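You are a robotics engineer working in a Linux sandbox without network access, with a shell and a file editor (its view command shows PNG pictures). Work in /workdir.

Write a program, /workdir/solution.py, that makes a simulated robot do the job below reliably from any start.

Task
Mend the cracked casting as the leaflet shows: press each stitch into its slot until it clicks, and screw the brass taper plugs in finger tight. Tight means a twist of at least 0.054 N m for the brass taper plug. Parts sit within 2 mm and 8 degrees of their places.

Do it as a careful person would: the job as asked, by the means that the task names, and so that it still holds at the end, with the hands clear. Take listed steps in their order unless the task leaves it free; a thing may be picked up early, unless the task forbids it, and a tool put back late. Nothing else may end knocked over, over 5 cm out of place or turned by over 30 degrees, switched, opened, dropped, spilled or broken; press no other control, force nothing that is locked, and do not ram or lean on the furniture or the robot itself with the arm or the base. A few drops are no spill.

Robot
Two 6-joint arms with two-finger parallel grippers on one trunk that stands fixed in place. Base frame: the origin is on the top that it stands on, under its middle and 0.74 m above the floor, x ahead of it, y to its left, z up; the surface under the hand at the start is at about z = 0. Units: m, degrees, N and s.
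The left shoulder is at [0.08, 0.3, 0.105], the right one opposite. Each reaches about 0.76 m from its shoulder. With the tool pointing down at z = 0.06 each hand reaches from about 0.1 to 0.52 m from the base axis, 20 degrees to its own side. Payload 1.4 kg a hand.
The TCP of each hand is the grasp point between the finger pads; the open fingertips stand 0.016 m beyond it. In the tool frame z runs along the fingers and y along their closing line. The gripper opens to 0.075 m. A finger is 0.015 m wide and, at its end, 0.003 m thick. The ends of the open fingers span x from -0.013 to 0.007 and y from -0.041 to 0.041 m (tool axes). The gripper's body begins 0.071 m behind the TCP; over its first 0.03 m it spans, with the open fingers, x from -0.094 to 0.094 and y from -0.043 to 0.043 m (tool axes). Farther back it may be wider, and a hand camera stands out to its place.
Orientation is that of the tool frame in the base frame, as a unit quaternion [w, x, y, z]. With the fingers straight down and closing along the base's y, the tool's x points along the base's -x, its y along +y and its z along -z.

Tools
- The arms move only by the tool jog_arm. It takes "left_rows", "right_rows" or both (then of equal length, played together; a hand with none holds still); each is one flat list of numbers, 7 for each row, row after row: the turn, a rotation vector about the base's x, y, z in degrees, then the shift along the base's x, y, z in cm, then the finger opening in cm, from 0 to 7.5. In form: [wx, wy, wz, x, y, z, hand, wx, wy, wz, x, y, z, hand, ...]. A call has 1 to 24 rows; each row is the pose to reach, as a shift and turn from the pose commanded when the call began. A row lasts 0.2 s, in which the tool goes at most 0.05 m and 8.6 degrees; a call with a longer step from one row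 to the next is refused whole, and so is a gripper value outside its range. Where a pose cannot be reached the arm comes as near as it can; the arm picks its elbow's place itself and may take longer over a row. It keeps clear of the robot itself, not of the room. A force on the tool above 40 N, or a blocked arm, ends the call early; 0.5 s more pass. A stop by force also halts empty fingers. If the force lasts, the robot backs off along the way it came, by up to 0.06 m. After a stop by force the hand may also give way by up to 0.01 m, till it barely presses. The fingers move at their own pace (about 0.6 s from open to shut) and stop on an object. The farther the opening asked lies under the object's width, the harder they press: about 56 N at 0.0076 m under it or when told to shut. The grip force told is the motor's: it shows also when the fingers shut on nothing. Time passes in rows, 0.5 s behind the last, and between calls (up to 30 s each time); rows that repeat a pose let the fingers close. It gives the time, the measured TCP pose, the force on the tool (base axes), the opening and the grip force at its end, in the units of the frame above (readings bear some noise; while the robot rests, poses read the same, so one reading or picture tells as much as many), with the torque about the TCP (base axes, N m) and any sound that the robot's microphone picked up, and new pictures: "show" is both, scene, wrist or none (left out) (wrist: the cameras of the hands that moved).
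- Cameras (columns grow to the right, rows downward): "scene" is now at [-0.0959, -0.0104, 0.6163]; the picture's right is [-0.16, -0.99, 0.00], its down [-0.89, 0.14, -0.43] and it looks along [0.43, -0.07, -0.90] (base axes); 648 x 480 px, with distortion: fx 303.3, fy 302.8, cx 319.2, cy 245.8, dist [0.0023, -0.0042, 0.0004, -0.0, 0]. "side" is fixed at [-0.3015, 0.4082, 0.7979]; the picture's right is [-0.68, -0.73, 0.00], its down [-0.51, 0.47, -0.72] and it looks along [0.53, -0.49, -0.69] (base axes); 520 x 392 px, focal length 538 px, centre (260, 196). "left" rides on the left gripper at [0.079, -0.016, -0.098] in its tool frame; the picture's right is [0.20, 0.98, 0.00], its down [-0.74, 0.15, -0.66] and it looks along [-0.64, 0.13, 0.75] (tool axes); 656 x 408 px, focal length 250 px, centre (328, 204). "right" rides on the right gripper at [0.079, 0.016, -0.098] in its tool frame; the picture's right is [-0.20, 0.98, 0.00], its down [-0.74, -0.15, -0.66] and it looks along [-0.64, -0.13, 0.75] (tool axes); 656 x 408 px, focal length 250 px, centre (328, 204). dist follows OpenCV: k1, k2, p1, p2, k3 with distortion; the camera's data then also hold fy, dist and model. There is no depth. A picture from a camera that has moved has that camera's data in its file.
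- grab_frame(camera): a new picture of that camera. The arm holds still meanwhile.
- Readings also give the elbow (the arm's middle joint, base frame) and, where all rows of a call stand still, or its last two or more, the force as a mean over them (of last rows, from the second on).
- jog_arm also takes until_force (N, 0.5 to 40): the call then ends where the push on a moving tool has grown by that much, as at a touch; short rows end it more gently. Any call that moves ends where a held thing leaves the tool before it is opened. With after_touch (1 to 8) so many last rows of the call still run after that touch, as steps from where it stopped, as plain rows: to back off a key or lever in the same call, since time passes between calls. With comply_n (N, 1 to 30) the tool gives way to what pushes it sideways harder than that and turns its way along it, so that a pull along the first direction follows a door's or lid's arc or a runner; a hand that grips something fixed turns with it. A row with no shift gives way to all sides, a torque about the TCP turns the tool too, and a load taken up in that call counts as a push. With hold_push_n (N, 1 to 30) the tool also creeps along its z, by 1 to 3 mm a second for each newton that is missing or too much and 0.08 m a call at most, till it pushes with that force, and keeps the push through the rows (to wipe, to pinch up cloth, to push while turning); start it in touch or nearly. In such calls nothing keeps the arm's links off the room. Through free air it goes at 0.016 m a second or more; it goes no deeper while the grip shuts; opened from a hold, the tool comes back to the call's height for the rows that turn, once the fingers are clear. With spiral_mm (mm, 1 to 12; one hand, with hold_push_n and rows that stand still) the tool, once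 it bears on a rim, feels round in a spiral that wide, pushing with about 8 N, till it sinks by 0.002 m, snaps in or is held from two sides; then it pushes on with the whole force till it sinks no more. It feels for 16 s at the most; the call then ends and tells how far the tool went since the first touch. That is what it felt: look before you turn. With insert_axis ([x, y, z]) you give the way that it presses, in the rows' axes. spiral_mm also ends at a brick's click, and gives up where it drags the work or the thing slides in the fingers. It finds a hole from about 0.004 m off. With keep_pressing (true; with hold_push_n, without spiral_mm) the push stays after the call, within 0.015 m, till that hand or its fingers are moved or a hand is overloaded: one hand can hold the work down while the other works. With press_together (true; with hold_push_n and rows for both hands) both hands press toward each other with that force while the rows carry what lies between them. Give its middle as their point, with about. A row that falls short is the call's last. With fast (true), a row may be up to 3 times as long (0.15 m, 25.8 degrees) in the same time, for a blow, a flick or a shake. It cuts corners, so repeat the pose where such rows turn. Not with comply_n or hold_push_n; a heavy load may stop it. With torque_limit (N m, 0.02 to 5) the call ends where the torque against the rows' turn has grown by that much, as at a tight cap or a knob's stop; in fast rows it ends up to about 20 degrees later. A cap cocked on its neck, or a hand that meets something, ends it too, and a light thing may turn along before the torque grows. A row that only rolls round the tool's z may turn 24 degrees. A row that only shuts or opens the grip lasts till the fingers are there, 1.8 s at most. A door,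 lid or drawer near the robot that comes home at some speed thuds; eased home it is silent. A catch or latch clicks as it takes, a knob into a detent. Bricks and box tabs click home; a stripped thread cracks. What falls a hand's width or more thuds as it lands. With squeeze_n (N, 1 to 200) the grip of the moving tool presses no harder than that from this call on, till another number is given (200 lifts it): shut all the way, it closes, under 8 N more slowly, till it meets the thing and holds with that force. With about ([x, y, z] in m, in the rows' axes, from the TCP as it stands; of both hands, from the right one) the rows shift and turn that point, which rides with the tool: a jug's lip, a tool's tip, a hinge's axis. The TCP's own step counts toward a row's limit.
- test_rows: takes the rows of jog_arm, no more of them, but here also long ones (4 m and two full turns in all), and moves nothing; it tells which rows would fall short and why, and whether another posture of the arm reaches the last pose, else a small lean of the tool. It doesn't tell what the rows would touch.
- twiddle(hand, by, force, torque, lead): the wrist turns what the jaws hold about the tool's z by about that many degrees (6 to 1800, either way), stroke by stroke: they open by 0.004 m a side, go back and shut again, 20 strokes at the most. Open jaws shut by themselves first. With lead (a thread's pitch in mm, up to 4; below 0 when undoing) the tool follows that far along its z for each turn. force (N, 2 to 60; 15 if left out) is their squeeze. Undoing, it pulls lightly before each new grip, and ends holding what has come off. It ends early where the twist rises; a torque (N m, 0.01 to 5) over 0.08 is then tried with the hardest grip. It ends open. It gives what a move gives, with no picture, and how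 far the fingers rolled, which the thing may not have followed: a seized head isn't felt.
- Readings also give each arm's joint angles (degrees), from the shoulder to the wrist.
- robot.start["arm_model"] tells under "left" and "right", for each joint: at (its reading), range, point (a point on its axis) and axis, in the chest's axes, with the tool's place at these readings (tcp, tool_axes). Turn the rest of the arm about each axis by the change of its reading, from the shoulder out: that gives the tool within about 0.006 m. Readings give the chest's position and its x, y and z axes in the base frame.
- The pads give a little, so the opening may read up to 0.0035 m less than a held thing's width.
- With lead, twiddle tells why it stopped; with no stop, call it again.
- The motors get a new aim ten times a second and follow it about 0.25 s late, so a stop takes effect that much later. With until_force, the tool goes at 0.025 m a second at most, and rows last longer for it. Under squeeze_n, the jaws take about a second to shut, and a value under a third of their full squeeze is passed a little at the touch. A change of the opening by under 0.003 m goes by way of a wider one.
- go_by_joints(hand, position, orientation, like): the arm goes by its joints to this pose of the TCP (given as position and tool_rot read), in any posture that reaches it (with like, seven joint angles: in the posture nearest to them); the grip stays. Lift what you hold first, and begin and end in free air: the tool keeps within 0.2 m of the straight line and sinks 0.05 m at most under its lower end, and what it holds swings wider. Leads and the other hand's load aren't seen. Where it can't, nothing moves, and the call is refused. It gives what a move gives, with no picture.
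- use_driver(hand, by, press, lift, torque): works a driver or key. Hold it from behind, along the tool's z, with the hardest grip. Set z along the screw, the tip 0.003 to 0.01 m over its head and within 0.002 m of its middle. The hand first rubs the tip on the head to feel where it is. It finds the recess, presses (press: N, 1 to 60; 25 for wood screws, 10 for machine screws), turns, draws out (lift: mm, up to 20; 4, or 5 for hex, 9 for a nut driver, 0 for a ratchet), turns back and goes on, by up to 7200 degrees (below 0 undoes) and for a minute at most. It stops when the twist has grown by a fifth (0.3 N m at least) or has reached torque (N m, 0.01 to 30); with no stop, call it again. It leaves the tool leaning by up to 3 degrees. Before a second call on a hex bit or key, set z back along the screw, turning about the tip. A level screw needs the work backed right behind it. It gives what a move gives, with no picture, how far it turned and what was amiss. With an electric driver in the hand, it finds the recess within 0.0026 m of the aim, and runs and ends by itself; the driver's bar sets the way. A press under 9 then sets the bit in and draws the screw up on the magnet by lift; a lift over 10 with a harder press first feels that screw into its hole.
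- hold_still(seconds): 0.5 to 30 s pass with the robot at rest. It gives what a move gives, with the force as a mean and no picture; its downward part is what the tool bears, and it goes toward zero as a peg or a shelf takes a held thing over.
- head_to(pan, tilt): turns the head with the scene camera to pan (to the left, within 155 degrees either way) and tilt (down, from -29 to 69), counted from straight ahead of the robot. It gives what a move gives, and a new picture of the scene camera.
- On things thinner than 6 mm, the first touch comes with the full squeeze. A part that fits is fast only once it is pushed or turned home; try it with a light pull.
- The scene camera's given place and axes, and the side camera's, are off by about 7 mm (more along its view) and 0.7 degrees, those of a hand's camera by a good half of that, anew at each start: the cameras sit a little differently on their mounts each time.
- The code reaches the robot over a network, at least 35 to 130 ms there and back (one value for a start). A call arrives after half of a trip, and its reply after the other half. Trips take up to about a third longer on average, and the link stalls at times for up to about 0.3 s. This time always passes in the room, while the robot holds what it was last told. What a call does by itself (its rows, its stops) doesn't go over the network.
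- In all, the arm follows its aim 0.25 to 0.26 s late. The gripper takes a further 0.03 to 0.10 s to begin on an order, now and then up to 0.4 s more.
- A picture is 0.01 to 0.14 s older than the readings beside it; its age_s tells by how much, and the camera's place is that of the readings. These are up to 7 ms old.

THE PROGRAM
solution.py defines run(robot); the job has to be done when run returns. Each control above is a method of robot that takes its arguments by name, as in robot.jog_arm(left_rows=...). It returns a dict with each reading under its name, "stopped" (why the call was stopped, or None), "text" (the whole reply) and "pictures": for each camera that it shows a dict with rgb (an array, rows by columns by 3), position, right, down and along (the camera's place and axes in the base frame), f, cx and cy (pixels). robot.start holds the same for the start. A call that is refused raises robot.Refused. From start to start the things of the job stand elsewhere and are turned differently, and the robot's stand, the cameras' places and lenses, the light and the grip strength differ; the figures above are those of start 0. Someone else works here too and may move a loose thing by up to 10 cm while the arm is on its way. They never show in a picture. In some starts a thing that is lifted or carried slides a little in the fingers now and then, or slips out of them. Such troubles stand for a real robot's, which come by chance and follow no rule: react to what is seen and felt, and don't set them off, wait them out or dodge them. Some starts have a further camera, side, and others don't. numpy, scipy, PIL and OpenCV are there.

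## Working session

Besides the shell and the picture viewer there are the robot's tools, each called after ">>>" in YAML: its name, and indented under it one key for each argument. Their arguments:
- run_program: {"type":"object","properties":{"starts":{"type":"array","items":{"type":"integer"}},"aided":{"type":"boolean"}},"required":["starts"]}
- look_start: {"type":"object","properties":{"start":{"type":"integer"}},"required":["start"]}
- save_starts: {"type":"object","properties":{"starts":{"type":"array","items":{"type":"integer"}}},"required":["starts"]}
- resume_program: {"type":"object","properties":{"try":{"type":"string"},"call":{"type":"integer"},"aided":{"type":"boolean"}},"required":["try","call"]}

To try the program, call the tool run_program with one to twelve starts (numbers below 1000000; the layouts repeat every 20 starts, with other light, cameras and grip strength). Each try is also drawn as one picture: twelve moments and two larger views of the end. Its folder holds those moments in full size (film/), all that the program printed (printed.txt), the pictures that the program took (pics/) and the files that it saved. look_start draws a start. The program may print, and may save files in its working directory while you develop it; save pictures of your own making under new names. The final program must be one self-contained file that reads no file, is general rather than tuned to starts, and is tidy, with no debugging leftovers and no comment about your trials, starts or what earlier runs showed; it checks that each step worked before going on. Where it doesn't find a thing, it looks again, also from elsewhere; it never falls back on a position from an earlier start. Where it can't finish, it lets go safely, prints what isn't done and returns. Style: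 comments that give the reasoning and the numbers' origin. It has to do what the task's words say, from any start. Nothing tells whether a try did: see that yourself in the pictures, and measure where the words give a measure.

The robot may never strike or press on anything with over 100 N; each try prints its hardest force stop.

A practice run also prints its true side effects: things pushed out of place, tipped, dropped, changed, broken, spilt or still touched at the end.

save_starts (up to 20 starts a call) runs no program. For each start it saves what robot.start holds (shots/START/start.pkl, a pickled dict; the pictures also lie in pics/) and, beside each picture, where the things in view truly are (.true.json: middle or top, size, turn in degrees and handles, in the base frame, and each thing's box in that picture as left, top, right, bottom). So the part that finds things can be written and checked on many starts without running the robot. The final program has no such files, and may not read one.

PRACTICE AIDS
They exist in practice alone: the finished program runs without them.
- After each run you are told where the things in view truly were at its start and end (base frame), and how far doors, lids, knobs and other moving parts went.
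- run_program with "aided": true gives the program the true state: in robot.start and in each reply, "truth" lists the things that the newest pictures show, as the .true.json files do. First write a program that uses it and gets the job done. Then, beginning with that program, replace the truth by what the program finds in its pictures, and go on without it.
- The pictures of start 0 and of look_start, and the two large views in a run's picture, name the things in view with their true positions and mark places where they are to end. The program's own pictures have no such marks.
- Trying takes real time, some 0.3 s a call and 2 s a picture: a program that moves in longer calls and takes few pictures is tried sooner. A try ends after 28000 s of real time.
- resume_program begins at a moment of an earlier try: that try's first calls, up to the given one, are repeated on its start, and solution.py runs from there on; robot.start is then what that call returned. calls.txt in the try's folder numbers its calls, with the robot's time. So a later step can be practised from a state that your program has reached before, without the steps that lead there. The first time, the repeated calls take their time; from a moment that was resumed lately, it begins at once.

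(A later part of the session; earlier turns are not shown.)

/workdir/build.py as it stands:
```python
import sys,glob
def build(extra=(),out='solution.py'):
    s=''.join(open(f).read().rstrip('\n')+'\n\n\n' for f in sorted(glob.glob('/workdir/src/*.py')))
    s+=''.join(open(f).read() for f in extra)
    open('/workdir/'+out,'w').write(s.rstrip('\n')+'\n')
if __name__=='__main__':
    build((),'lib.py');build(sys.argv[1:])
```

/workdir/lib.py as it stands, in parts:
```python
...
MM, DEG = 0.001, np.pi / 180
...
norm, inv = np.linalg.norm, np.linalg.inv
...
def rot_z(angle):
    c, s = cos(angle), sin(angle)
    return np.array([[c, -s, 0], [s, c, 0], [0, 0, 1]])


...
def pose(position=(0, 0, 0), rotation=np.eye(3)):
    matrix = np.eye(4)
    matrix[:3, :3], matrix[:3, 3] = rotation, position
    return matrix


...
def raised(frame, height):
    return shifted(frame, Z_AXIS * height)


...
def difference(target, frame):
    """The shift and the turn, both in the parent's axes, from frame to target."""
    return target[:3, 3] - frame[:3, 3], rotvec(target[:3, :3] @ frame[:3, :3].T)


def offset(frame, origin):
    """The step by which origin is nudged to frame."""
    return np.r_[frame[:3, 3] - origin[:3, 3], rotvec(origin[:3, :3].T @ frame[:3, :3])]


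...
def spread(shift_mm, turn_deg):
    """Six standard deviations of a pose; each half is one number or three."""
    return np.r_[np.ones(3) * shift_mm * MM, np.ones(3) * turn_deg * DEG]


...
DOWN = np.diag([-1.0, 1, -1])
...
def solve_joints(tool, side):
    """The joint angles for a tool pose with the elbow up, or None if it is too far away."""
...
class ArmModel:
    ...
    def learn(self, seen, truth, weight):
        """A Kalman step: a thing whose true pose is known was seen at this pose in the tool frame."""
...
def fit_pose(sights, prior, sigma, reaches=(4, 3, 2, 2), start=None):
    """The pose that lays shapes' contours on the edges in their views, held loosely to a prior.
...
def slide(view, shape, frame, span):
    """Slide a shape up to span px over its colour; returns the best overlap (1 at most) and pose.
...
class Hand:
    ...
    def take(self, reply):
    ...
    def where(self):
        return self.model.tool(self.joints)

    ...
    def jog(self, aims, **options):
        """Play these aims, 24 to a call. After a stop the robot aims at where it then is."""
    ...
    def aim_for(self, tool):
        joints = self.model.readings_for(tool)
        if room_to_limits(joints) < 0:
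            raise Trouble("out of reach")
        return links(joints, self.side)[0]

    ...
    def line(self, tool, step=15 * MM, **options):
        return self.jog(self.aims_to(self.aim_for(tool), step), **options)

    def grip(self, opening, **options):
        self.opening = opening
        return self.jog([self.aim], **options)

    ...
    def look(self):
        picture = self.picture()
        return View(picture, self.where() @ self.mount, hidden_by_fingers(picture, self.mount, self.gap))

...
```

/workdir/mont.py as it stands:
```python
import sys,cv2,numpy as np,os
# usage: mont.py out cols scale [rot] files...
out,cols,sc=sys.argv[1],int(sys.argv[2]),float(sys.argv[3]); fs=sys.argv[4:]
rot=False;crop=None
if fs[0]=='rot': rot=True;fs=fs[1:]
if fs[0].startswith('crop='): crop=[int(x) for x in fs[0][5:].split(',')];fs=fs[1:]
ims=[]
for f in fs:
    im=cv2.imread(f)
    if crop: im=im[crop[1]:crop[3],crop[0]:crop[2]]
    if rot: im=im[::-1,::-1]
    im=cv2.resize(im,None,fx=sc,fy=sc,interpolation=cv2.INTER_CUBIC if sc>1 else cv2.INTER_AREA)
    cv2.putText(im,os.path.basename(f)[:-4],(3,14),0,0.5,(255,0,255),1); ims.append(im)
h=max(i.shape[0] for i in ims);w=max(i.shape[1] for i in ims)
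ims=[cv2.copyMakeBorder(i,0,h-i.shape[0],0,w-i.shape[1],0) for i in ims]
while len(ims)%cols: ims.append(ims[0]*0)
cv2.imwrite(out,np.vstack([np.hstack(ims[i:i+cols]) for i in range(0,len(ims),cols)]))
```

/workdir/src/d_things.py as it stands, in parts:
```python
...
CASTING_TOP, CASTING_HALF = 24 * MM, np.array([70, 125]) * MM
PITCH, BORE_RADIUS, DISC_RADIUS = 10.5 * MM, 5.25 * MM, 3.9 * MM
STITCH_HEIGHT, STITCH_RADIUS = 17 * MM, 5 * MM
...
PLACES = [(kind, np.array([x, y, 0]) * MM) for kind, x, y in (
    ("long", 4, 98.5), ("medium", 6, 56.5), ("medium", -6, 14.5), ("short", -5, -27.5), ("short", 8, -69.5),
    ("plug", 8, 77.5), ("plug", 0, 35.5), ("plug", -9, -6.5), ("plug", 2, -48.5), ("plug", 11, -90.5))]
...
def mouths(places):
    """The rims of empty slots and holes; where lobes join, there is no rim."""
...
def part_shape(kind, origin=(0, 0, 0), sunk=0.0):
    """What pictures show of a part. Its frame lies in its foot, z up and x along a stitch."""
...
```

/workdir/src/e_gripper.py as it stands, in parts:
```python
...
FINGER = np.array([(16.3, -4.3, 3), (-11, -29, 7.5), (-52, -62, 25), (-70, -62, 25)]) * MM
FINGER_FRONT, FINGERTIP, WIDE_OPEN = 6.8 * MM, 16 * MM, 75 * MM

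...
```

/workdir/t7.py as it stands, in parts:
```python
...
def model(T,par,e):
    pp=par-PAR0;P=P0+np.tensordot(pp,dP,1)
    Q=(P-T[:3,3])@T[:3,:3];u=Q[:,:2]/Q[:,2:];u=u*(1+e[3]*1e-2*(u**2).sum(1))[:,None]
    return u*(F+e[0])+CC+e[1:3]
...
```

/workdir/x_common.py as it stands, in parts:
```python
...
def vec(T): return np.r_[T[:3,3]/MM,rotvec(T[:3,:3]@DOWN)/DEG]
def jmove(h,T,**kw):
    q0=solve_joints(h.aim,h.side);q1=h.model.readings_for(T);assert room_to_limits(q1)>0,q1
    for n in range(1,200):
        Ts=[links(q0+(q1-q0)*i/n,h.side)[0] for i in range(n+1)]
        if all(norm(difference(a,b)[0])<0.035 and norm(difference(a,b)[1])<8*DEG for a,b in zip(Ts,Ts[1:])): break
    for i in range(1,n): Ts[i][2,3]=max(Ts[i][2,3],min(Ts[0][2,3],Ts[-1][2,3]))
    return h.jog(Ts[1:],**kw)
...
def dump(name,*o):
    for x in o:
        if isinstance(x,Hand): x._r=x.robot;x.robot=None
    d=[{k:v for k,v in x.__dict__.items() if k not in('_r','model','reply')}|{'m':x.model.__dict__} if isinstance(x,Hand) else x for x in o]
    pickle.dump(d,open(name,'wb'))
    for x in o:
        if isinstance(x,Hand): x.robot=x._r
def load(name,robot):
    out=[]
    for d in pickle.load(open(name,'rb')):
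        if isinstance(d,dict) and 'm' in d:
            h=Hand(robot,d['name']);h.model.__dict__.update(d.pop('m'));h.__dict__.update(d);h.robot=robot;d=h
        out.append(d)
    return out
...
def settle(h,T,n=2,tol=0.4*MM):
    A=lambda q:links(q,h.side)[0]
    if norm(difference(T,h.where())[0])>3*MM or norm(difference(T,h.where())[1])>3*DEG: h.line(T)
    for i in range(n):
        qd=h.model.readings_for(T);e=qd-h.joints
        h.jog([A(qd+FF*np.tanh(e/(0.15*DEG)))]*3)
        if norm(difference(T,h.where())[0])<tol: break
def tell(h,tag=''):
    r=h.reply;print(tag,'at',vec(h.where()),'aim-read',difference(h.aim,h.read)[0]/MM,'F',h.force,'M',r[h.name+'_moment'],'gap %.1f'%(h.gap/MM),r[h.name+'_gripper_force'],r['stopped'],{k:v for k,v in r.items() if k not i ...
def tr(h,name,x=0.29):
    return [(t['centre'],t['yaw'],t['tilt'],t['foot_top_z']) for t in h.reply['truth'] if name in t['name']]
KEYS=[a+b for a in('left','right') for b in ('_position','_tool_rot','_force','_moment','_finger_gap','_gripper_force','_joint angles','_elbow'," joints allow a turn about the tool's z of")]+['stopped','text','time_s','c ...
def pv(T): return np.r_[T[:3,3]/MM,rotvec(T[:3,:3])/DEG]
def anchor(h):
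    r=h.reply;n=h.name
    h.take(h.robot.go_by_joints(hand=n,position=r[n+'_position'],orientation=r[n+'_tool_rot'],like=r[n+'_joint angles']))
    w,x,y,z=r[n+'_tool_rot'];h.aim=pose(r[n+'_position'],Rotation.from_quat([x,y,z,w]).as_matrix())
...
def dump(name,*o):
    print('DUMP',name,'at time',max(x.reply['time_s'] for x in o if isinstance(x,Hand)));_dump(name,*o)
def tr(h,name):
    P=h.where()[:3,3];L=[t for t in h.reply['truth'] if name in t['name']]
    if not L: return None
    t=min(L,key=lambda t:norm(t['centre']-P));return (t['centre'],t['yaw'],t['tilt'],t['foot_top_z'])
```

>>> resume_program:
  try: "runs/006_start7"
  call: 43
  aided: true

```text
start 7: the program ran to its end; ended at 114 s after 50 calls; force stops 0; side effects: none; picture: runs/010_start7/film.png
truly, at the start (base frame, m): long stitch middle [0.315, 0.21, 0.009], turned -148.0 degrees; brass taper plug middle [0.393, -0.2, 0.018], turned 12.0 degrees; medium stitch middle [0.212, 0.119, 0.009], turned -39.0 degrees; brass taper plug middle [0.256, -0.526, 0.018], turned -21.0 degrees; medium stitch middle [0.186, -0.134, 0.009], turned -125.0 degrees; brass taper plug middle [0.375, -0.505, 0.018], turned -72.0 degrees; short stitch middle [0.403, -0.112, 0.009], turned -66.0 degrees; brass taper plug middle [0.384, -0.264, 0.018], turned 28.0 degrees; short stitch middle [0.182, -0.033, 0.009], turned 179.0 degrees; brass taper plug middle [0.327, -0.462, 0.018], turned -138.0 degrees; yellow plug middle [0.335, 0.337, 0.006], turned 179.0 degrees; black plug middle [0.303, 0.281, 0.006], turned 179.0 degrees; drilled block middle [0.302, -0.388, 0.011], turned -114.0 degrees; blue plug middle [0.271, 0.337, 0.006], turned 179.0 degrees; winding tester middle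 [0.46, 0.455, 0.055], turned -90.0 degrees; brown plug middle [0.239, 0.281, 0.006], turned 179.0 degrees
truly, at the end (base frame, m): long stitch middle [0.315, 0.21, 0.009], turned -148.0 degrees; brass taper plug middle [0.393, -0.2, 0.018], turned 12.0 degrees; medium stitch middle [0.212, 0.119, 0.009], turned -39.0 degrees; brass taper plug middle [0.256, -0.526, 0.018], turned -21.0 degrees; medium stitch middle [0.284, -0.166, 0.025], turned -90.0 degrees; brass taper plug middle [0.375, -0.505, 0.018], turned -72.0 degrees; short stitch middle [0.403, -0.112, 0.009], turned -66.0 degrees; brass taper plug middle [0.384, -0.264, 0.018], turned 28.0 degrees; short stitch middle [0.182, -0.033, 0.009], turned 179.0 degrees; brass taper plug middle [0.327, -0.462, 0.018], turned -138.0 degrees; yellow plug middle [0.335, 0.337, 0.006], turned 179.0 degrees; black plug middle [0.303, 0.281, 0.006], turned 179.0 degrees; blue plug middle [0.271, 0.337, 0.006], turned 179.0 degrees; winding tester middle [0.46, 0.455, 0.055], turned -90.0 degrees; brown plug middle [0.239, 0.281, 0.006], turned 179.0 degrees; drilled block middle [0.302, -0.388, 0.011], turned -114.0 degrees
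.166, 0.027], -90.0, 0, [0.018, 0.036])
down [-0.02  0.09 -5.56  0.35 -0.35 -0.19] lead [ 1.78 -0.49 -6.85] [ 3.2 -0.6 18.6] [ 2.3 -0.4 20.4] None {} ([0.284, -0.166, 0.027], -90.0, 0, [0.018, 0.036])
relax [-0.04  0.09 -5.51  0.28 -0.24 -0.19] lead [ 1.38 -0.79 -1.2 ] [-3.2 -1.6  1.5] [-2.8 -2.4  1. ] None {} ([0.284, -0.166, 0.027], -90.0, 0, [0.018, 0.036])
open [ 0.11 -4.68 -5.17 -1.14 -0.52  0.03] lead [ 1.48  2.91 -1.8 ] [-2.1 -3.3  2.1] [-2.1 -1.9  1.9] None {} ([0.284, -0.166, 0.026], -90.0, 0, [0.017, 0.034])
up [ 1.36 -3.52 13.96 -0.94 -0.71  0.09] lead [-0.34 -0.34  0.25] [2.3 0.8 0.2] [ 1.2 -0.3 -1.3] None {} ([0.284, -0.166, 0.026], -90.0, 0, [0.017, 0.034])
above [-6.1  -0.88  8.39  0.35 -0.16 -0.62] lead [ 0.59 -0.91 -0.37] [-2.6 -1.3 -0.1] [-3.2 -0.9 -0.6] None {} ([0.284, -0.166, 0.026], -90.0, 0, [0.017, 0.034])
DUMP state.pkl at time 90.8
press [-6.57 -1.1   7.07  0.17  0.03 -0.64] lead [ 0.79 -0.71 -1.27] [0.2 0.6 0.8] [ 0.  -0.9  0.5] None {} ([0.284, -0.166, 0.026], -90.0, 0, [0.017, 0.034])
press [-7.52 -1.6   4.59  0.06  0.26 -0.62] lead [ 1.49 -0.21 -1.47] [-0.1  0.1  1.4] [0.2 0.7 1.9] None {} ([0.284, -0.166, 0.026], -90.0, 1, [0.017, 0.034])
press [-7.85 -1.82  3.48  0.08  0.32 -0.6 ] lead [ 2.09 -0.21 -2.77] [ 0.6 -0.4  4.3] [0.5 0.2 4.6] None {'heard': 'snap'} ([0.284, -0.166, 0.025], -90.0, 0, [0.016, 0.033])
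press [-7.86 -1.84  3.41  0.07  0.33 -0.59] lead [ 2.19 -0.41 -4.37] [ 1.7  0.3 13.4] [-0.4 -0.6 12.8] None {} ([0.284, -0.166, 0.025], -90.0, 0, [0.016, 0.033])
press [-7.9  -1.83  3.37  0.11  0.25 -0.6 ] lead [ 2.29 -0.21 -6.57] [ 3.6  0.3 19.8] [ 3.2  1.9 20.5] None {} ([0.284, -0.166, 0.025], -90.0, 0, [0.016, 0.033])
press [-7.94 -1.79  3.41  0.34  0.32 -0.63] lead [ 2.99 -0.11 -8.67] [ 3.3  0.2 21.3] [ 3.1  0.5 23. ] None {} ([0.284, -0.166, 0.025], -90.0, 0, [0.016, 0.033])
press [-7.96 -1.74  3.38  0.46  0.25 -0.66] lead [ 4.29  0.59 -9.97] [ 4.   0.6 27.4] [ 3.9  0.8 26.8] None {} ([0.284, -0.166, 0.025], -90.0, 0, [0.016, 0.033])
press [-7.96 -1.69  3.37  0.63  0.04 -0.68] lead [  4.69   0.79 -11.27] [ 4.2  0.2 27.6] [ 4.2 -0.2 28.1] None {} ([0.284, -0.166, 0.025], -90.0, 0, [0.016, 0.033])
press [-7.96 -1.7   3.35  0.82 -0.16 -0.65] lead [  5.19   0.89 -12.67] [ 5.   1.  31.8] [ 4.6  0.6 31.1] None {} ([0.284, -0.166, 0.025], -90.0, 0, [0.016, 0.033])
off [-4.77 -1.   13.96  0.3   0.07 -0.61] lead [-0.41 -0.91  1.23] [ 0.2  0.4 -1.5] [ 0.4 -0.7 -2.2] None {} ([0.284, -0.166, 0.025], -90.0, 0, [0.016, 0.033])
```

```bash
cd /workdir; head -7 runs/010_start7/printed.txt; python3 mont.py v/a.png 3 1.6 crop=190,0,480,300 $(ls runs/010_start7/pics/*right.png | tail -14 | sed -n '1p;2p;4p;7p;13p;14p')
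```

```text
down [-0.31  0.84 -0.77  0.02 -0.09  0.18] lead [ 1.18 -0.49 -0.55] [1.1 1.1 0.7] [1.6 0.5 0.8] None {} ([0.284, -0.165, 0.032], -89.0, 1, [0.023, 0.04])
down [-0.09  0.15 -2.02 -0.17 -0.32  0.17] lead [ 1.28 -0.29 -1.85] [ 1.3  0.7 -0.3] [0.6 0.4 0.7] None {} ([0.284, -0.166, 0.03], -89.0, 1, [0.022, 0.039])
down [ 0.05  0.01 -4.07 -0.08 -0.38  0.1 ] lead [ 0.98  0.11 -2.05] [0.  1.2 1. ] [0.4 0.2 0. ] None {} ([0.284, -0.166, 0.028], -89.0, 1, [0.02, 0.037])
down [ 0.03  0.02 -5.48 -0.07 -0.43  0.09] lead [ 1.38  0.01 -2.75] [-1.9 -0.8  5.3] [-0.9 -0.6  5.1] None {} ([0.284, -0.166, 0.027], -89.0, 1, [0.018, 0.036])
down [-0.02  0.07 -5.52  0.18 -0.25 -0.1 ] lead [ 1.38  0.31 -4.75] [ 1.9  0.9 13.3] [ 1.7  0.9 13. ] None {} ([0.284, -0.166, 0.027], -90.0, 0, [0.018, 0.036])
down [-0.02  0.09 -5.56  0.35 -0.35 -0.19] lead [ 1.78 -0.49 -6.85] [ 3.2 -0.6 18.6] [ 2.3 -0.4 20.4] None {} ([0.284, -0.166, 0.027], -90.0, 0, [0.018, 0.036])
relax [-0.04  0.09 -5.51  0.28 -0.24 -0.19] lead [ 1.38 -0.79 -1.2 ] [-3.2 -1.6  1.5] [-2.8 -2.4  1. ] None {} ([0.284, -0.166, 0.027], -90.0, 0, [0.018, 0.036])
```

View /workdir/v/a.png

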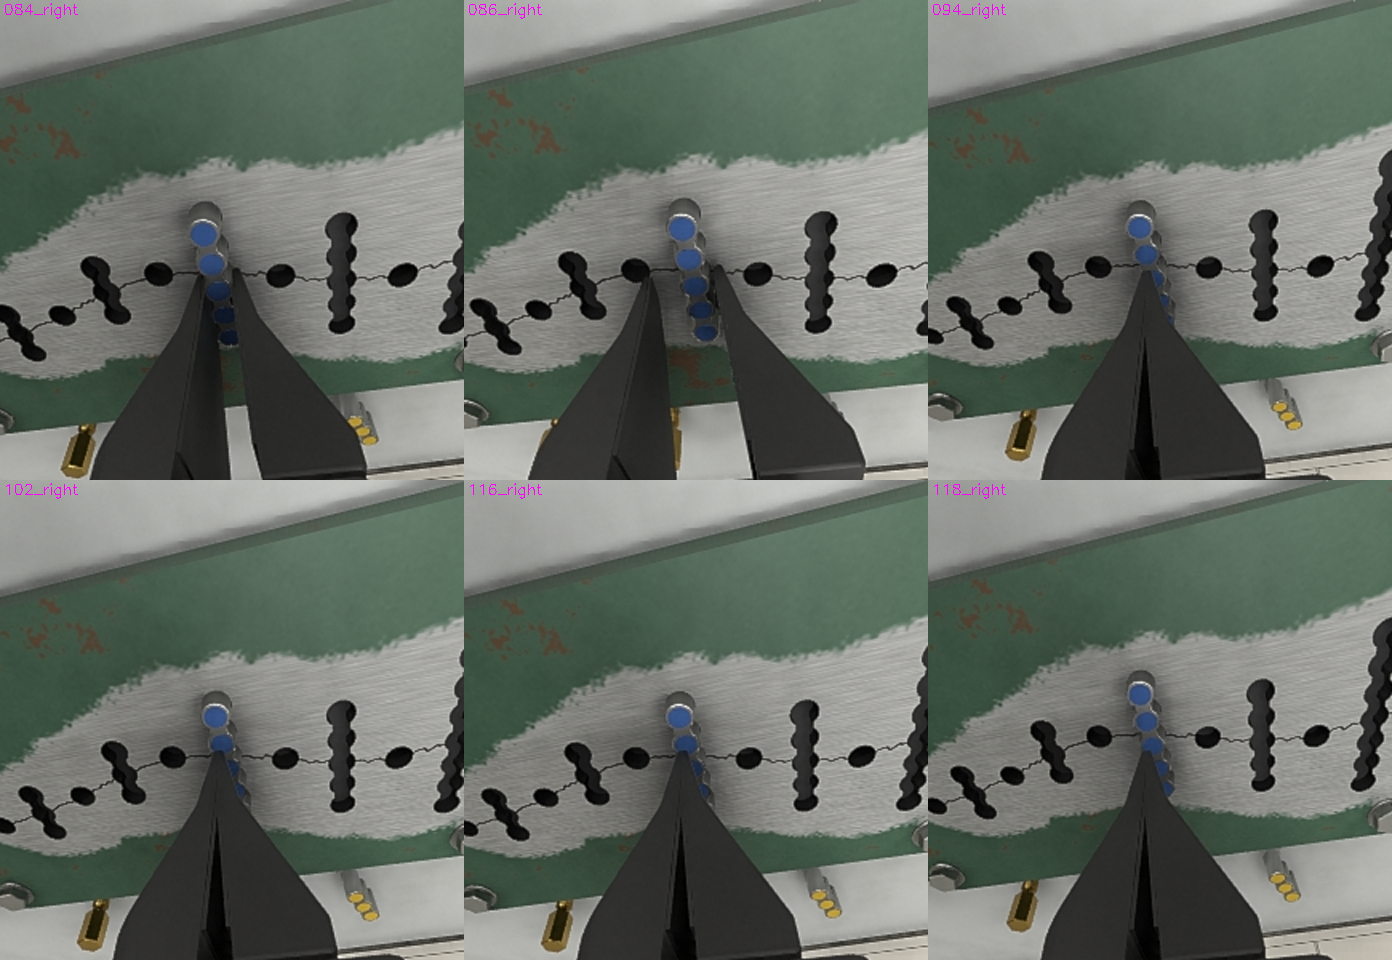

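```bash
cd /workdir; sed -i 's/FINGER_FRONT, FINGERTIP, WIDE_OPEN = 6.8 \* MM, 16 \* MM/FINGER_FRONT, FINGERTIP, WIDE_OPEN = 6.8 * MM, 16.8 * MM/' src/e_gripper.py; sed -i 's/5.25 \* MM, 3.9 \* MM/5.25 * MM, 3.6 * MM/' src/d_things.py
cat > e5.py <<'E'
def run(robot):
    h,casting,held=load('/workdir/runs/010_start7/state.pkl',robot);h.take(robot.start);anchor(h)
    off=casting[:3,3]-[0.29,-0.18,0.024];rest=PLACES[:2]+PLACES[3:]
    P=pose(np.array([0.384,-0.264,0])+off,rot_z(-2*DEG));shape=part_shape('plug')
    G=pose([0,0.6*MM,0.026+FINGERTIP],DOWN)
    h.line(raised(h.where(),0.03));h.opening=0.03
    jmove(h,raised(P@G,0.045))
    for z in (0.035,0.014):
        settle(h,raised(P@G,z));v=h.look()
        s,f=slide(v,shape,P,15);f=fit_pose([(v,shape)],P,spread((10,10,1),(0.5,0.5,10)),start=f)
        print(s,f.matched,f.in_sight,pv(f.frame));P=f.frame
    settle(h,P@G);h.look()
    h.grip(0.0);tell(h,'grip');h.look()
    held=inv(h.where())@P
    h.line(raised(h.where(),0.05));v=h.look();print(tr(h,'brass'))
    f=fit_pose([(v,shape)],h.where()@held,spread((2,1,1),(1,3,1)));print(f.matched,f.in_sight,pv(held),pv(inv(h.where())@f.frame))
    held=inv(h.where())@f.frame
    S=casting@pose(PLACES[7][1],rot_z(0*DEG))
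    jmove(h,raised(S,0.03)@inv(held))
    def err():
        v=h.look();f=fit_pose([(v,mouths(rest))],casting,spread(10,3),(8,5,3,2,2))
        T=casting@inv(f.frame)@h.where();return offset(T@held,S)/spread(1,1),f
    def rep(tag):
        r=h.reply;x={k:v for k,v in r.items() if k not in KEYS and 'mean' not in k};F=h.force;st=r['stopped']
        e1,f=err();print(tag,e1,'lead',difference(h.aim,h.read)[0]/MM,F,h.force,st,x,tr(h,'brass'));return f
    for z in (0.012,0.003,0.003):
        settle(h,raised(S,z)@inv(held));f=rep('hover');h.model.learn(inv(h.where())@f.frame,casting,f.weight)
    for k in range(7):
        A=h.aim;h.jog([raised(A,-d*MM) for d in (1,2,3,3)]);rep('down')
        if h.force[2]>4: break
    dump('state.pkl',h,casting,held)
    for k in range(4):
        h.take(robot.twiddle(hand='right',by=240,force=15,torque=0.07));h.opening=h.gap;h.aim=h.read;rep('twiddle')
E
python3 build.py x_common.py e5.py; tail -1 runs/010_start7/calls.txt
```

```text
93 114.4 s jog_arm
```

>>> resume_program:
  try: "runs/010_start7"
  call: 93
  aided: true

```text
start 7: the program ran to its end; ended at 270 s after 45 calls; force stops 0; side effects: none; picture: runs/011_start7/film.png
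truly, at the start (base frame, m): long stitch middle [0.315, 0.21, 0.009], turned -148.0 degrees; brass taper plug middle [0.393, -0.2, 0.018], turned 12.0 degrees; medium stitch middle [0.212, 0.119, 0.009], turned -39.0 degrees; brass taper plug middle [0.256, -0.526, 0.018], turned -21.0 degrees; medium stitch middle [0.186, -0.134, 0.009], turned -125.0 degrees; brass taper plug middle [0.375, -0.505, 0.018], turned -72.0 degrees; short stitch middle [0.403, -0.112, 0.009], turned -66.0 degrees; brass taper plug middle [0.384, -0.264, 0.018], turned 28.0 degrees; short stitch middle [0.182, -0.033, 0.009], turned 179.0 degrees; brass taper plug middle [0.327, -0.462, 0.018], turned -138.0 degrees; yellow plug middle [0.335, 0.337, 0.006], turned 179.0 degrees; black plug middle [0.303, 0.281, 0.006], turned 179.0 degrees; drilled block middle [0.302, -0.388, 0.011], turned -114.0 degrees; blue plug middle [0.271, 0.337, 0.006], turned 179.0 degrees; winding tester middle [0.46, 0.455, 0.055], turned -90.0 degrees; brown plug middle [0.239, 0.281, 0.006], turned 179.0 degrees
truly, at the end (base frame, m): long stitch middle [0.315, 0.21, 0.009], turned -148.0 degrees; brass taper plug middle [0.393, -0.2, 0.018], turned 12.0 degrees; medium stitch middle [0.212, 0.119, 0.009], turned -39.0 degrees; brass taper plug middle [0.256, -0.526, 0.018], turned -21.0 degrees; medium stitch middle [0.284, -0.166, 0.025], turned -90.0 degrees; brass taper plug middle [0.375, -0.505, 0.018], turned -72.0 degrees; short stitch middle [0.403, -0.112, 0.009], turned -66.0 degrees; brass taper plug middle [0.281, -0.187, 0.038], turned 160.0 degrees; short stitch middle [0.182, -0.033, 0.009], turned 179.0 degrees; yellow plug middle [0.335, 0.337, 0.006], turned 179.0 degrees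; black plug middle [0.303, 0.281, 0.006], turned 179.0 degrees; blue plug middle [0.271, 0.337, 0.006], turned 179.0 degrees; winding tester middle [0.46, 0.455, 0.055], turned -90.0 degrees; brown plug middle [0.239, 0.281, 0.006], turned 179.0 degrees; drilled block middle [0.302, -0.388, 0.011], turned -114.0 degrees; red plug middle [0.207, 0.337, 0.006], turned 179.0 degrees
0.8416844606399536 32 33 [ 379.87 -273.07   -0.57   -0.2    -0.17   -2.4 ]
0.8631013035774231 33 38 [ 381.42 -273.25   -0.66   -0.17   -0.19   -1.23]
grip at [ 380.46 -272.91   42.05   -0.08   -0.13   -1.27] aim-read [-0.79  0.29  0.47] F [-3.3 -0.3  0.7] M [-0.01, 0.0, -0.05] gap 11.0 52.2 None {'right_mean force': [-1.65, -0.12, 0.06]}
([0.386, -0.264, 0.065], 28.0, 0, [0.047, 0.083])
18 18 [ -0.77  -0.27  42.72   0.05 179.93   0.14] [ -0.23  -0.99  42.62   0.07 179.94   0.23]
hover [ 1.03 -0.18 11.87 -0.09 -0.09 -0.13] lead [-1.95 -0.04  0.09] [3.3 1.9 0.4] [ 3.   0.1 -0.3] None {} ([0.281, -0.187, 0.055], 29.0, 0, [0.037, 0.073])
hover [ 0.66 -0.37  2.98 -0.01 -0.17 -0.07] lead [-2.03 -0.01  0.67] [ 0.1  1.1 -1. ] [ 0.   0.5 -0.9] None {} ([0.281, -0.187, 0.046], 30.0, 0, [0.028, 0.064])
hover [ 0.17 -0.52  2.7  -0.06 -0.01 -0.08] lead [-0.46  0.39  0.36] [2.8 0.9 0.4] [1.9 1.2 0.2] None {} ([0.28, -0.187, 0.046], 30.0, 0, [0.028, 0.064])
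down [-1.72 -1.35  0.82 -0.2   0.3  -0.07] lead [ 1.04  0.99 -0.94] [ 1.1 -0.3  0.8] [1.4 0.3 0.4] None {} ([0.279, -0.188, 0.044], 30.0, 0, [0.026, 0.062])
down [ 0.73 -0.17 -1.77  0.04 -0.11 -0.11] lead [-0.86 -0.31 -0.94] [ 0.4 -0.7  1.7] [-0.1 -0.4  1.2] None {} ([0.281, -0.187, 0.041], 30.0, 1, [0.023, 0.059])
down [ 0.82 -0.17 -2.77  0.02 -0.3  -0.15] lead [-0.96 -0.21 -2.64] [ 5.4  1.4 10.8] [ 4.3  1.7 10.4] None {} ([0.281, -0.187, 0.04], 30.0, 0, [0.023, 0.058])
DUMP state.pkl at time 155.5
twiddle [-0.22  2.13 -4.5   1.59  0.54 97.29] lead [0. 0. 0.] [ 0.   0.1 -0.1] [ 0.9  0.2 -0.4] the twist at the wrist rose to the torque asked for {'fingers rolled': 78.0, 'strokes': 3} ([0.281, -0.187, 0.04], -51.0, 0, [0.022, 0.058])
twiddle [ 0.86  0.24 -7.4  -0.23  1.37 38.85] lead [0. 0. 0.] [0.9 0.2 0.9] [1.2 0.2 0.8] None {'fingers rolled': 240.0, 'strokes': 5} ([0.281, -0.187, 0.039], 28.0, 0, [0.021, 0.057])
twiddle [ 1.    0.75 -9.95  0.31  1.75 47.08] lead [ 0.   0.  -0.1] [-0.1 -0.3 -0.1] [-1.1 -0.9 -0.9] the twist at the wrist rose to the torque asked for {'fingers rolled': 166.0, 'strokes': 4} ([0.281, -0.187, 0.038], 171.0, 0, [0.02, 0.056])
twiddle [  1.01   0.65 -10.02   0.25   1.84  36.92] lead [0. 0. 0.] [ 0.6 -0.5  0.2] [-0.1  0.   0.8] the twist at the wrist rose to the torque asked for {'fingers rolled': 8.0, 'strokes': 2} ([0.281, -0.187, 0.038], 160.0, 0, [0.02, 0.056])
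```

```bash
cd /workdir; cat > e6.py <<'E'
def run(robot):
    h,casting,held=load('/workdir/runs/011_start7/state.pkl',robot);h.take(robot.start);h.aim=h.read;h.opening=h.gap
    def rep(tag):
        r=h.reply;x={k:v for k,v in r.items() if k not in KEYS and 'mean' not in k};F=h.force;st=r['stopped']
        h.look();print(tag,vec(h.where()),'gap %.1f'%(h.gap/MM),r['time_s'],st,x,tr(h,'brass'))
    for tq in (0.07,0.07,0.08,0.08,0.1,0.1,0.13,0.16,0.2,0.25,0.3,0.4,0.6,1.0):
        h.take(robot.twiddle(hand='right',by=120,force=15,torque=tq));h.opening=h.gap;h.aim=h.read;rep(tq)
E
python3 build.py x_common.py e6.py; tail -12 runs/011_start7/calls.txt;  python3 mont.py v/a.png 3 1.6 crop=190,0,480,300 $(ls runs/011_start7/pics/*right.png | tail -15 | sed -n '2p;5p;8p;11p;12p;15p')
```

```text
127 152.1 s jog_arm
128 153.1 s jog_arm
129 154.5 s jog_arm
130 155.5 s jog_arm
131 177.3 s twiddle
132 178.3 s jog_arm
133 214.9 s twiddle
134 215.8 s jog_arm
135 252.9 s twiddle
136 253.9 s jog_arm
137 268.6 s twiddle
138 269.6 s jog_arm
```

>>> resume_program:
  try: "runs/011_start7"
  call: 138
  aided: true

```text
start 7: the program ran to its end; ended at 463 s after 28 calls; force stops 0; side effects: none; picture: runs/012_start7/film.png
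truly, at the start (base frame, m): long stitch middle [0.315, 0.21, 0.009], turned -148.0 degrees; brass taper plug middle [0.393, -0.2, 0.018], turned 12.0 degrees; medium stitch middle [0.212, 0.119, 0.009], turned -39.0 degrees; brass taper plug middle [0.256, -0.526, 0.018], turned -21.0 degrees; medium stitch middle [0.186, -0.134, 0.009], turned -125.0 degrees; brass taper plug middle [0.375, -0.505, 0.018], turned -72.0 degrees; short stitch middle [0.403, -0.112, 0.009], turned -66.0 degrees; brass taper plug middle [0.384, -0.264, 0.018], turned 28.0 degrees; short stitch middle [0.182, -0.033, 0.009], turned 179.0 degrees; brass taper plug middle [0.327, -0.462, 0.018], turned -138.0 degrees; yellow plug middle [0.335, 0.337, 0.006], turned 179.0 degrees; black plug middle [0.303, 0.281, 0.006], turned 179.0 degrees; drilled block middle [0.302, -0.388, 0.011], turned -114.0 degrees; blue plug middle [0.271, 0.337, 0.006], turned 179.0 degrees; winding tester middle [0.46, 0.455, 0.055], turned -90.0 degrees; brown plug middle [0.239, 0.281, 0.006], turned 179.0 degrees
truly, at the end (base frame, m): long stitch middle [0.315, 0.21, 0.009], turned -148.0 degrees; brass taper plug middle [0.393, -0.2, 0.018], turned 12.0 degrees; medium stitch middle [0.212, 0.119, 0.009], turned -39.0 degrees; brass taper plug middle [0.256, -0.526, 0.018], turned -21.0 degrees; medium stitch middle [0.284, -0.166, 0.025], turned -90.0 degrees; brass taper plug middle [0.375, -0.505, 0.018], turned -72.0 degrees; short stitch middle [0.403, -0.112, 0.009], turned -66.0 degrees; brass taper plug middle [0.281, -0.187, 0.033], turned 81.0 degrees; short stitch middle [0.182, -0.033, 0.009], turned 179.0 degrees; brass taper plug middle [0.327, -0.462, 0.018], turned -138.0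 degrees; yellow plug middle [0.335, 0.337, 0.006], turned 179.0 degrees; black plug middle [0.303, 0.281, 0.006], turned 179.0 degrees; blue plug middle [0.271, 0.337, 0.006], turned 179.0 degrees; winding tester middle [0.46, 0.455, 0.055], turned -90.0 degrees; drilled block middle [0.302, -0.388, 0.011], turned -114.0 degrees; brown plug middle [0.239, 0.281, 0.006], turned 179.0 degrees
49  -44.9 ] gap 22.0 279.9 None {'fingers rolled': 120.0, 'strokes': 2} ([0.281, -0.187, 0.036], -176.0, 0, [0.019, 0.054])
0.07 [ 281.63 -196.81   53.58   -0.74    0.59  -24.26] gap 22.1 305.7 the twist at the wrist rose to the torque asked for {'fingers rolled': 97.0, 'strokes': 3} ([0.281, -0.187, 0.036], 74.0, 0, [0.018, 0.054])
0.08 [ 278.41 -195.16   51.6     0.09    0.89   38.11] gap 20.3 330.0 None {'fingers rolled': 120.0, 'strokes': 3} ([0.281, -0.187, 0.035], -52.0, 0, [0.018, 0.053])
0.08 [ 278.55 -196.06   49.31    0.09    1.45   42.28] gap 19.4 346.3 None {'fingers rolled': 120.0, 'strokes': 3} ([0.281, -0.187, 0.035], -168.0, 0, [0.017, 0.053])
0.1 [ 281.55 -197.98   51.74   -1.4    -0.02  -77.87] gap 19.6 355.1 None {'fingers rolled': 120.0, 'strokes': 2} ([0.281, -0.187, 0.034], 73.0, 0, [0.017, 0.052])
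0.1 [ 282.35 -198.68   51.19   -2.27    0.66  -76.97] gap 19.8 372.2 None {'fingers rolled': 120.0, 'strokes': 2} ([0.281, -0.187, 0.034], -47.0, 0, [0.016, 0.052])
0.13 [ 283.19 -196.37   49.99   -2.65    1.98  -76.28] gap 20.2 388.8 None {'fingers rolled': 120.0, 'strokes': 2} ([0.281, -0.187, 0.033], -166.0, 0, [0.016, 0.051])
0.16 [ 284.01 -208.29   43.11   -7.05   -1.26  -55.45] gap 0.0 443.0 the grip shut on nothing {'fingers rolled': 91.0, 'strokes': 4} ([0.281, -0.187, 0.033], 81.0, 0, [0.015, 0.051])
0.2 [ 284.01 -208.29   43.11   -7.05   -1.26  -55.45] gap 0.0 446.1 the jaws are shut, and hold nothing {'fingers rolled': 0.0, 'strokes': 0} ([0.281, -0.187, 0.033], 81.0, 0, [0.015, 0.051])
0.25 [ 284.01 -208.29   43.01   -7.05   -1.26  -55.45] gap 0.0 449.2 the jaws are shut, and hold nothing {'fingers rolled': 0.0, 'strokes': 0} ([0.281, -0.187, 0.033], 81.0, 0, [0.015, 0.051])
0.3 [ 283.91 -208.29   43.01   -7.05   -1.26  -55.45] gap 0.0 452.3 the jaws are shut, and hold nothing {'fingers rolled': 0.0, 'strokes': 0} ([0.281, -0.187, 0.033], 81.0, 0, [0.015, 0.051])
0.4 [ 283.91 -208.29   43.01   -7.05   -1.26  -55.45] gap 0.0 455.4 the jaws are shut, and hold nothing {'fingers rolled': 0.0, 'strokes': 0} ([0.281, -0.187, 0.033], 81.0, 0, [0.015, 0.051])
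0.6 [ 283.91 -208.29   43.01   -7.05   -1.26  -55.45] gap 0.0 458.4 the jaws are shut, and hold nothing {'fingers rolled': 0.0, 'strokes': 0} ([0.281, -0.187, 0.033], 81.0, 0, [0.015, 0.051])
1.0 [ 283.91 -208.29   43.11   -7.05   -1.26  -55.45] gap 0.0 461.5 the jaws are shut, and hold nothing {'fingers rolled': 0.0, 'strokes': 0} ([0.281, -0.187, 0.033], 81.0, 0, [0.015, 0.051])
```

View /workdir/v/a.png

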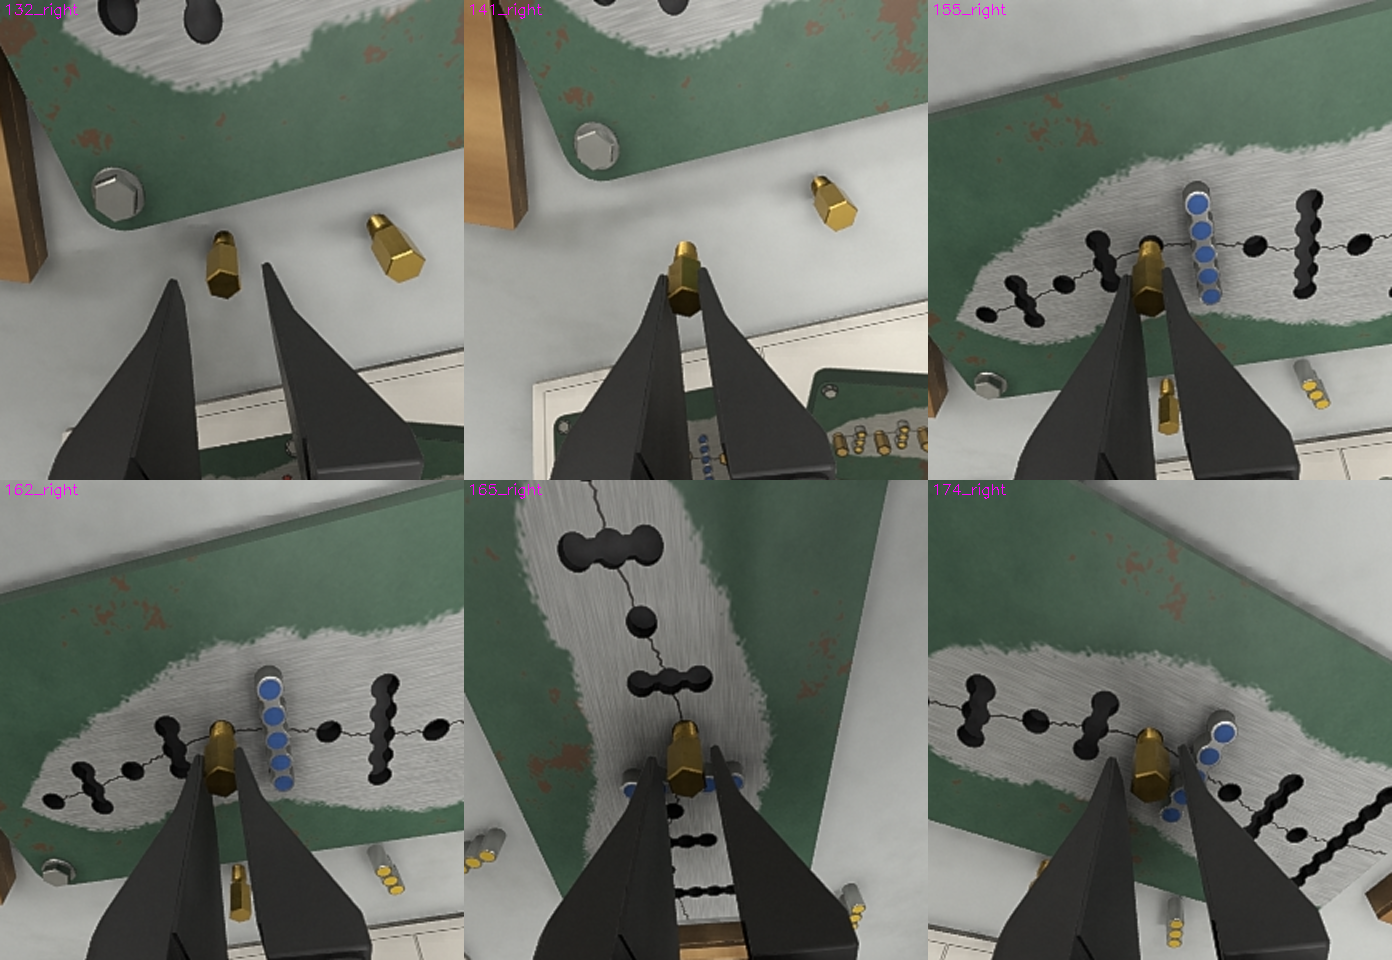

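```bash
cd /workdir; cat > e6.py <<'E'
def run(robot):
    t0=time.time()
    h,casting,held=load('/workdir/runs/011_start7/state.pkl',robot)
    S=casting@pose(PLACES[7][1]);rest=PLACES[:2]+PLACES[3:]
    def cal():
        v=h.look();f=fit_pose([(v,mouths(rest))],casting,spread(10,3),(8,5,3,2,2));T0=h.where()
        h.model.learn(inv(h.where())@f.frame,casting,f.weight);return offset(h.where(),T0)/spread(1,1)
    def G(yaw,z): return S@pose([0,0,z],rot_z(yaw*DEG))@pose([0,0.6*MM,0.026+FINGERTIP],DOWN)
    def turn(a,b,z,dz,step=8,**kw):
        n=int(np.ceil(abs(b-a)/step))
        return h.jog([h.aim_for(G(a+(b-a)*k/n,z+dz*k/n)) for k in range(1,n+1)],**kw)
    def rep(tag):
        r=h.reply;x={k:v for k,v in r.items() if k not in KEYS and 'mean' not in k}
        print(tag,'lag',(solve_joints(h.aim,-1)-h.joints)/DEG,'F',h.force,'M',r['right_moment'],'gap %.1f'%(h.gap/MM),r['right_gripper_force'],r['stopped'],x,end=' ')
    z=-2.3*MM
    turn(0,-60,z,-0.25*MM);rep('first');cal();print(tr(h,'brass'));z=-2*MM
    for k in range(16):
        h.grip(0.022);turn(-60,120,z,0,step=20,fast=True);c=cal();print('open',c,tr(h,'brass'));settle(h,G(120,z))
        h.grip(0.0,squeeze_n=20)
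        turn(120,-60,z,-0.75*MM,torque_limit=0.3);z-=0.75*MM;rep(k);stop=h.reply['stopped'];dump('s%d.pkl'%k,h,casting,z)
        if stop or k>7: h.look();print(tr(h,'brass'))
        if stop: break
    print(time.time()-t0)
E
python3 build.py x_common.py e6.py
```

```text
(no output)
```

>>> resume_program:
  try: "runs/011_start7"
  call: 130
  aided: true

```text
start 7: the program ran to its end; ended at 388 s after 122 calls; force stops 0; side effects: st plug3 is still touched; picture: runs/013_start7/film.png
truly, at the start (base frame, m): long stitch middle [0.315, 0.21, 0.009], turned -148.0 degrees; brass taper plug middle [0.393, -0.2, 0.018], turned 12.0 degrees; medium stitch middle [0.212, 0.119, 0.009], turned -39.0 degrees; brass taper plug middle [0.256, -0.526, 0.018], turned -21.0 degrees; medium stitch middle [0.186, -0.134, 0.009], turned -125.0 degrees; brass taper plug middle [0.375, -0.505, 0.018], turned -72.0 degrees; short stitch middle [0.403, -0.112, 0.009], turned -66.0 degrees; brass taper plug middle [0.384, -0.264, 0.018], turned 28.0 degrees; short stitch middle [0.182, -0.033, 0.009], turned 179.0 degrees; brass taper plug middle [0.327, -0.462, 0.018], turned -138.0 degrees; yellow plug middle [0.335, 0.337, 0.006], turned 179.0 degrees; black plug middle [0.303, 0.281, 0.006], turned 179.0 degrees; drilled block middle [0.302, -0.388, 0.011], turned -114.0 degrees; blue plug middle [0.271, 0.337, 0.006], turned 179.0 degrees; winding tester middle [0.46, 0.455, 0.055], turned -90.0 degrees; brown plug middle [0.239, 0.281, 0.006], turned 179.0 degrees
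truly, at the end (base frame, m): long stitch middle [0.315, 0.21, 0.009], turned -148.0 degrees; brass taper plug middle [0.393, -0.2, 0.018], turned 12.0 degrees; medium stitch middle [0.212, 0.119, 0.009], turned -39.0 degrees; brass taper plug middle [0.256, -0.526, 0.018], turned -21.0 degrees; medium stitch middle [0.284, -0.166, 0.025], turned -90.0 degrees; brass taper plug middle [0.375, -0.505, 0.018], turned -72.0 degrees; short stitch middle [0.403, -0.112, 0.009], turned -66.0 degrees; brass taper plug middle [0.281, -0.187, 0.031], turned 30.0 degrees; short stitch middle [0.182, -0.033, 0.009], turned 179.0 degrees; brass taper plug middle [0.327, -0.462, 0.018], turned -138.0 degrees; yellow plug middle [0.335, 0.337, 0.006], turned 179.0 degrees; black plug middle [0.303, 0.281, 0.006], turned 179.0 degrees; blue plug middle [0.271, 0.337, 0.006], turned 179.0 degrees; winding tester middle [0.46, 0.455, 0.055], turned -90.0 degrees; brown plug middle [0.239, 0.281, 0.006], turned 179.0 degrees; drilled block middle [0.302, -0.388, 0.011], turned -114.0 degrees
p 11.3 19.7 None {} DUMP s6.pkl at time 250.8
open [-0.06 -0.36  0.18 -0.14 -0.02  0.12] ([0.281, -0.187, 0.035], -147.0, 0, [0.017, 0.053])
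7 lag [ 0.09 -0.06  0.08  0.39  0.31  2.13] F [ 2.8 -0.1  3.4] M [0.03, -0.12, 0.02] gap 11.3 17.7 None {} DUMP s7.pkl at time 264.1
open [ 0.04  0.06  0.27 -0.08  0.09 -0.07] ([0.281, -0.187, 0.034], 36.0, 0, [0.017, 0.052])
8 lag [-0.06 -0.37  0.33  0.14 -0.18  2.01] F [ 2.1 -0.4  0.9] M [0.12, -0.05, 0.03] gap 11.3 17.5 None {} DUMP s8.pkl at time 277.6
([0.281, -0.187, 0.034], -148.0, 0, [0.016, 0.051])
open [ 0.13 -0.36  0.21 -0.13 -0.02  0.18] ([0.281, -0.187, 0.034], -147.0, 0, [0.016, 0.051])
9 lag [ 0.18 -0.32  0.46  0.    0.06  2.16] F [2.9 0.  0.9] M [0.11, -0.1, 0.02] gap 11.2 19.8 None {} DUMP s9.pkl at time 292.1
([0.281, -0.187, 0.033], 33.0, 0, [0.015, 0.051])
open [-0.14 -0.33  0.22 -0.14  0.06  0.08] ([0.281, -0.187, 0.033], 37.0, 0, [0.015, 0.051])
10 lag [ 0.03 -0.19  0.11  0.36 -0.04  2.08] F [2.7 0.9 0.5] M [0.09, -0.09, 0.03] gap 11.3 22.8 None {} DUMP s10.pkl at time 306.9
([0.281, -0.187, 0.032], -148.0, 0, [0.014, 0.05])
open [ 0.1   0.3   0.15 -0.08 -0.03  0.02] ([0.281, -0.187, 0.032], -148.0, 0, [0.014, 0.05])
11 lag [-0.1  -0.2   0.24  0.22 -0.11  2.3 ] F [2.2 0.  0. ] M [0.05, -0.08, 0.12] gap 11.3 18.9 None {} DUMP s11.pkl at time 321.3
([0.281, -0.187, 0.031], 33.0, 0, [0.014, 0.049])
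open [-0.07 -0.22  0.11 -0.14 -0.01  0.06] ([0.281, -0.187, 0.031], 33.0, 0, [0.014, 0.049])
12 lag [-0.01 -0.06  0.22  0.29 -0.24  2.04] F [ 3.6 -0.2  1.8] M [0.01, 0.0, 0.07] gap 11.3 16.0 None {} DUMP s12.pkl at time 337.2
([0.281, -0.187, 0.031], 30.0, 0, [0.014, 0.049])
open [-0.27 -0.25  0.23  0.01 -0.    0.1 ] ([0.281, -0.187, 0.031], 30.0, 0, [0.014, 0.049])
13 lag [ 0.03 -0.53  0.61 -0.06 -0.11  2.2 ] F [ 2.6 -0.4  1.2] M [0.03, -0.02, 0.07] gap 11.3 16.3 None {} DUMP s13.pkl at time 353.5
([0.281, -0.187, 0.031], 30.0, 0, [0.014, 0.049])
open [-0.07 -0.09  0.11 -0.07  0.02  0.14] ([0.281, -0.187, 0.031], 30.0, 0, [0.014, 0.049])
14 lag [-0.    0.07  0.    0.56 -0.16  2.13] F [2.9 0.1 3.8] M [0.0, 0.0, 0.09] gap 11.3 16.7 None {} DUMP s14.pkl at time 370.2
([0.281, -0.187, 0.031], 30.0, 0, [0.014, 0.049])
open [ 0.07 -0.09  0.07 -0.08 -0.04  0.1 ] ([0.281, -0.187, 0.031], 30.0, 0, [0.014, 0.049])
15 lag [-0.25 -0.17  0.23  0.26 -0.35  2.06] F [ 2.4 -0.9  3.8] M [0.05, -0.02, 0.14] gap 11.3 16.7 None {} DUMP s15.pkl at time 386.9
([0.281, -0.187, 0.031], 30.0, 0, [0.014, 0.049])
299.7908766269684
```

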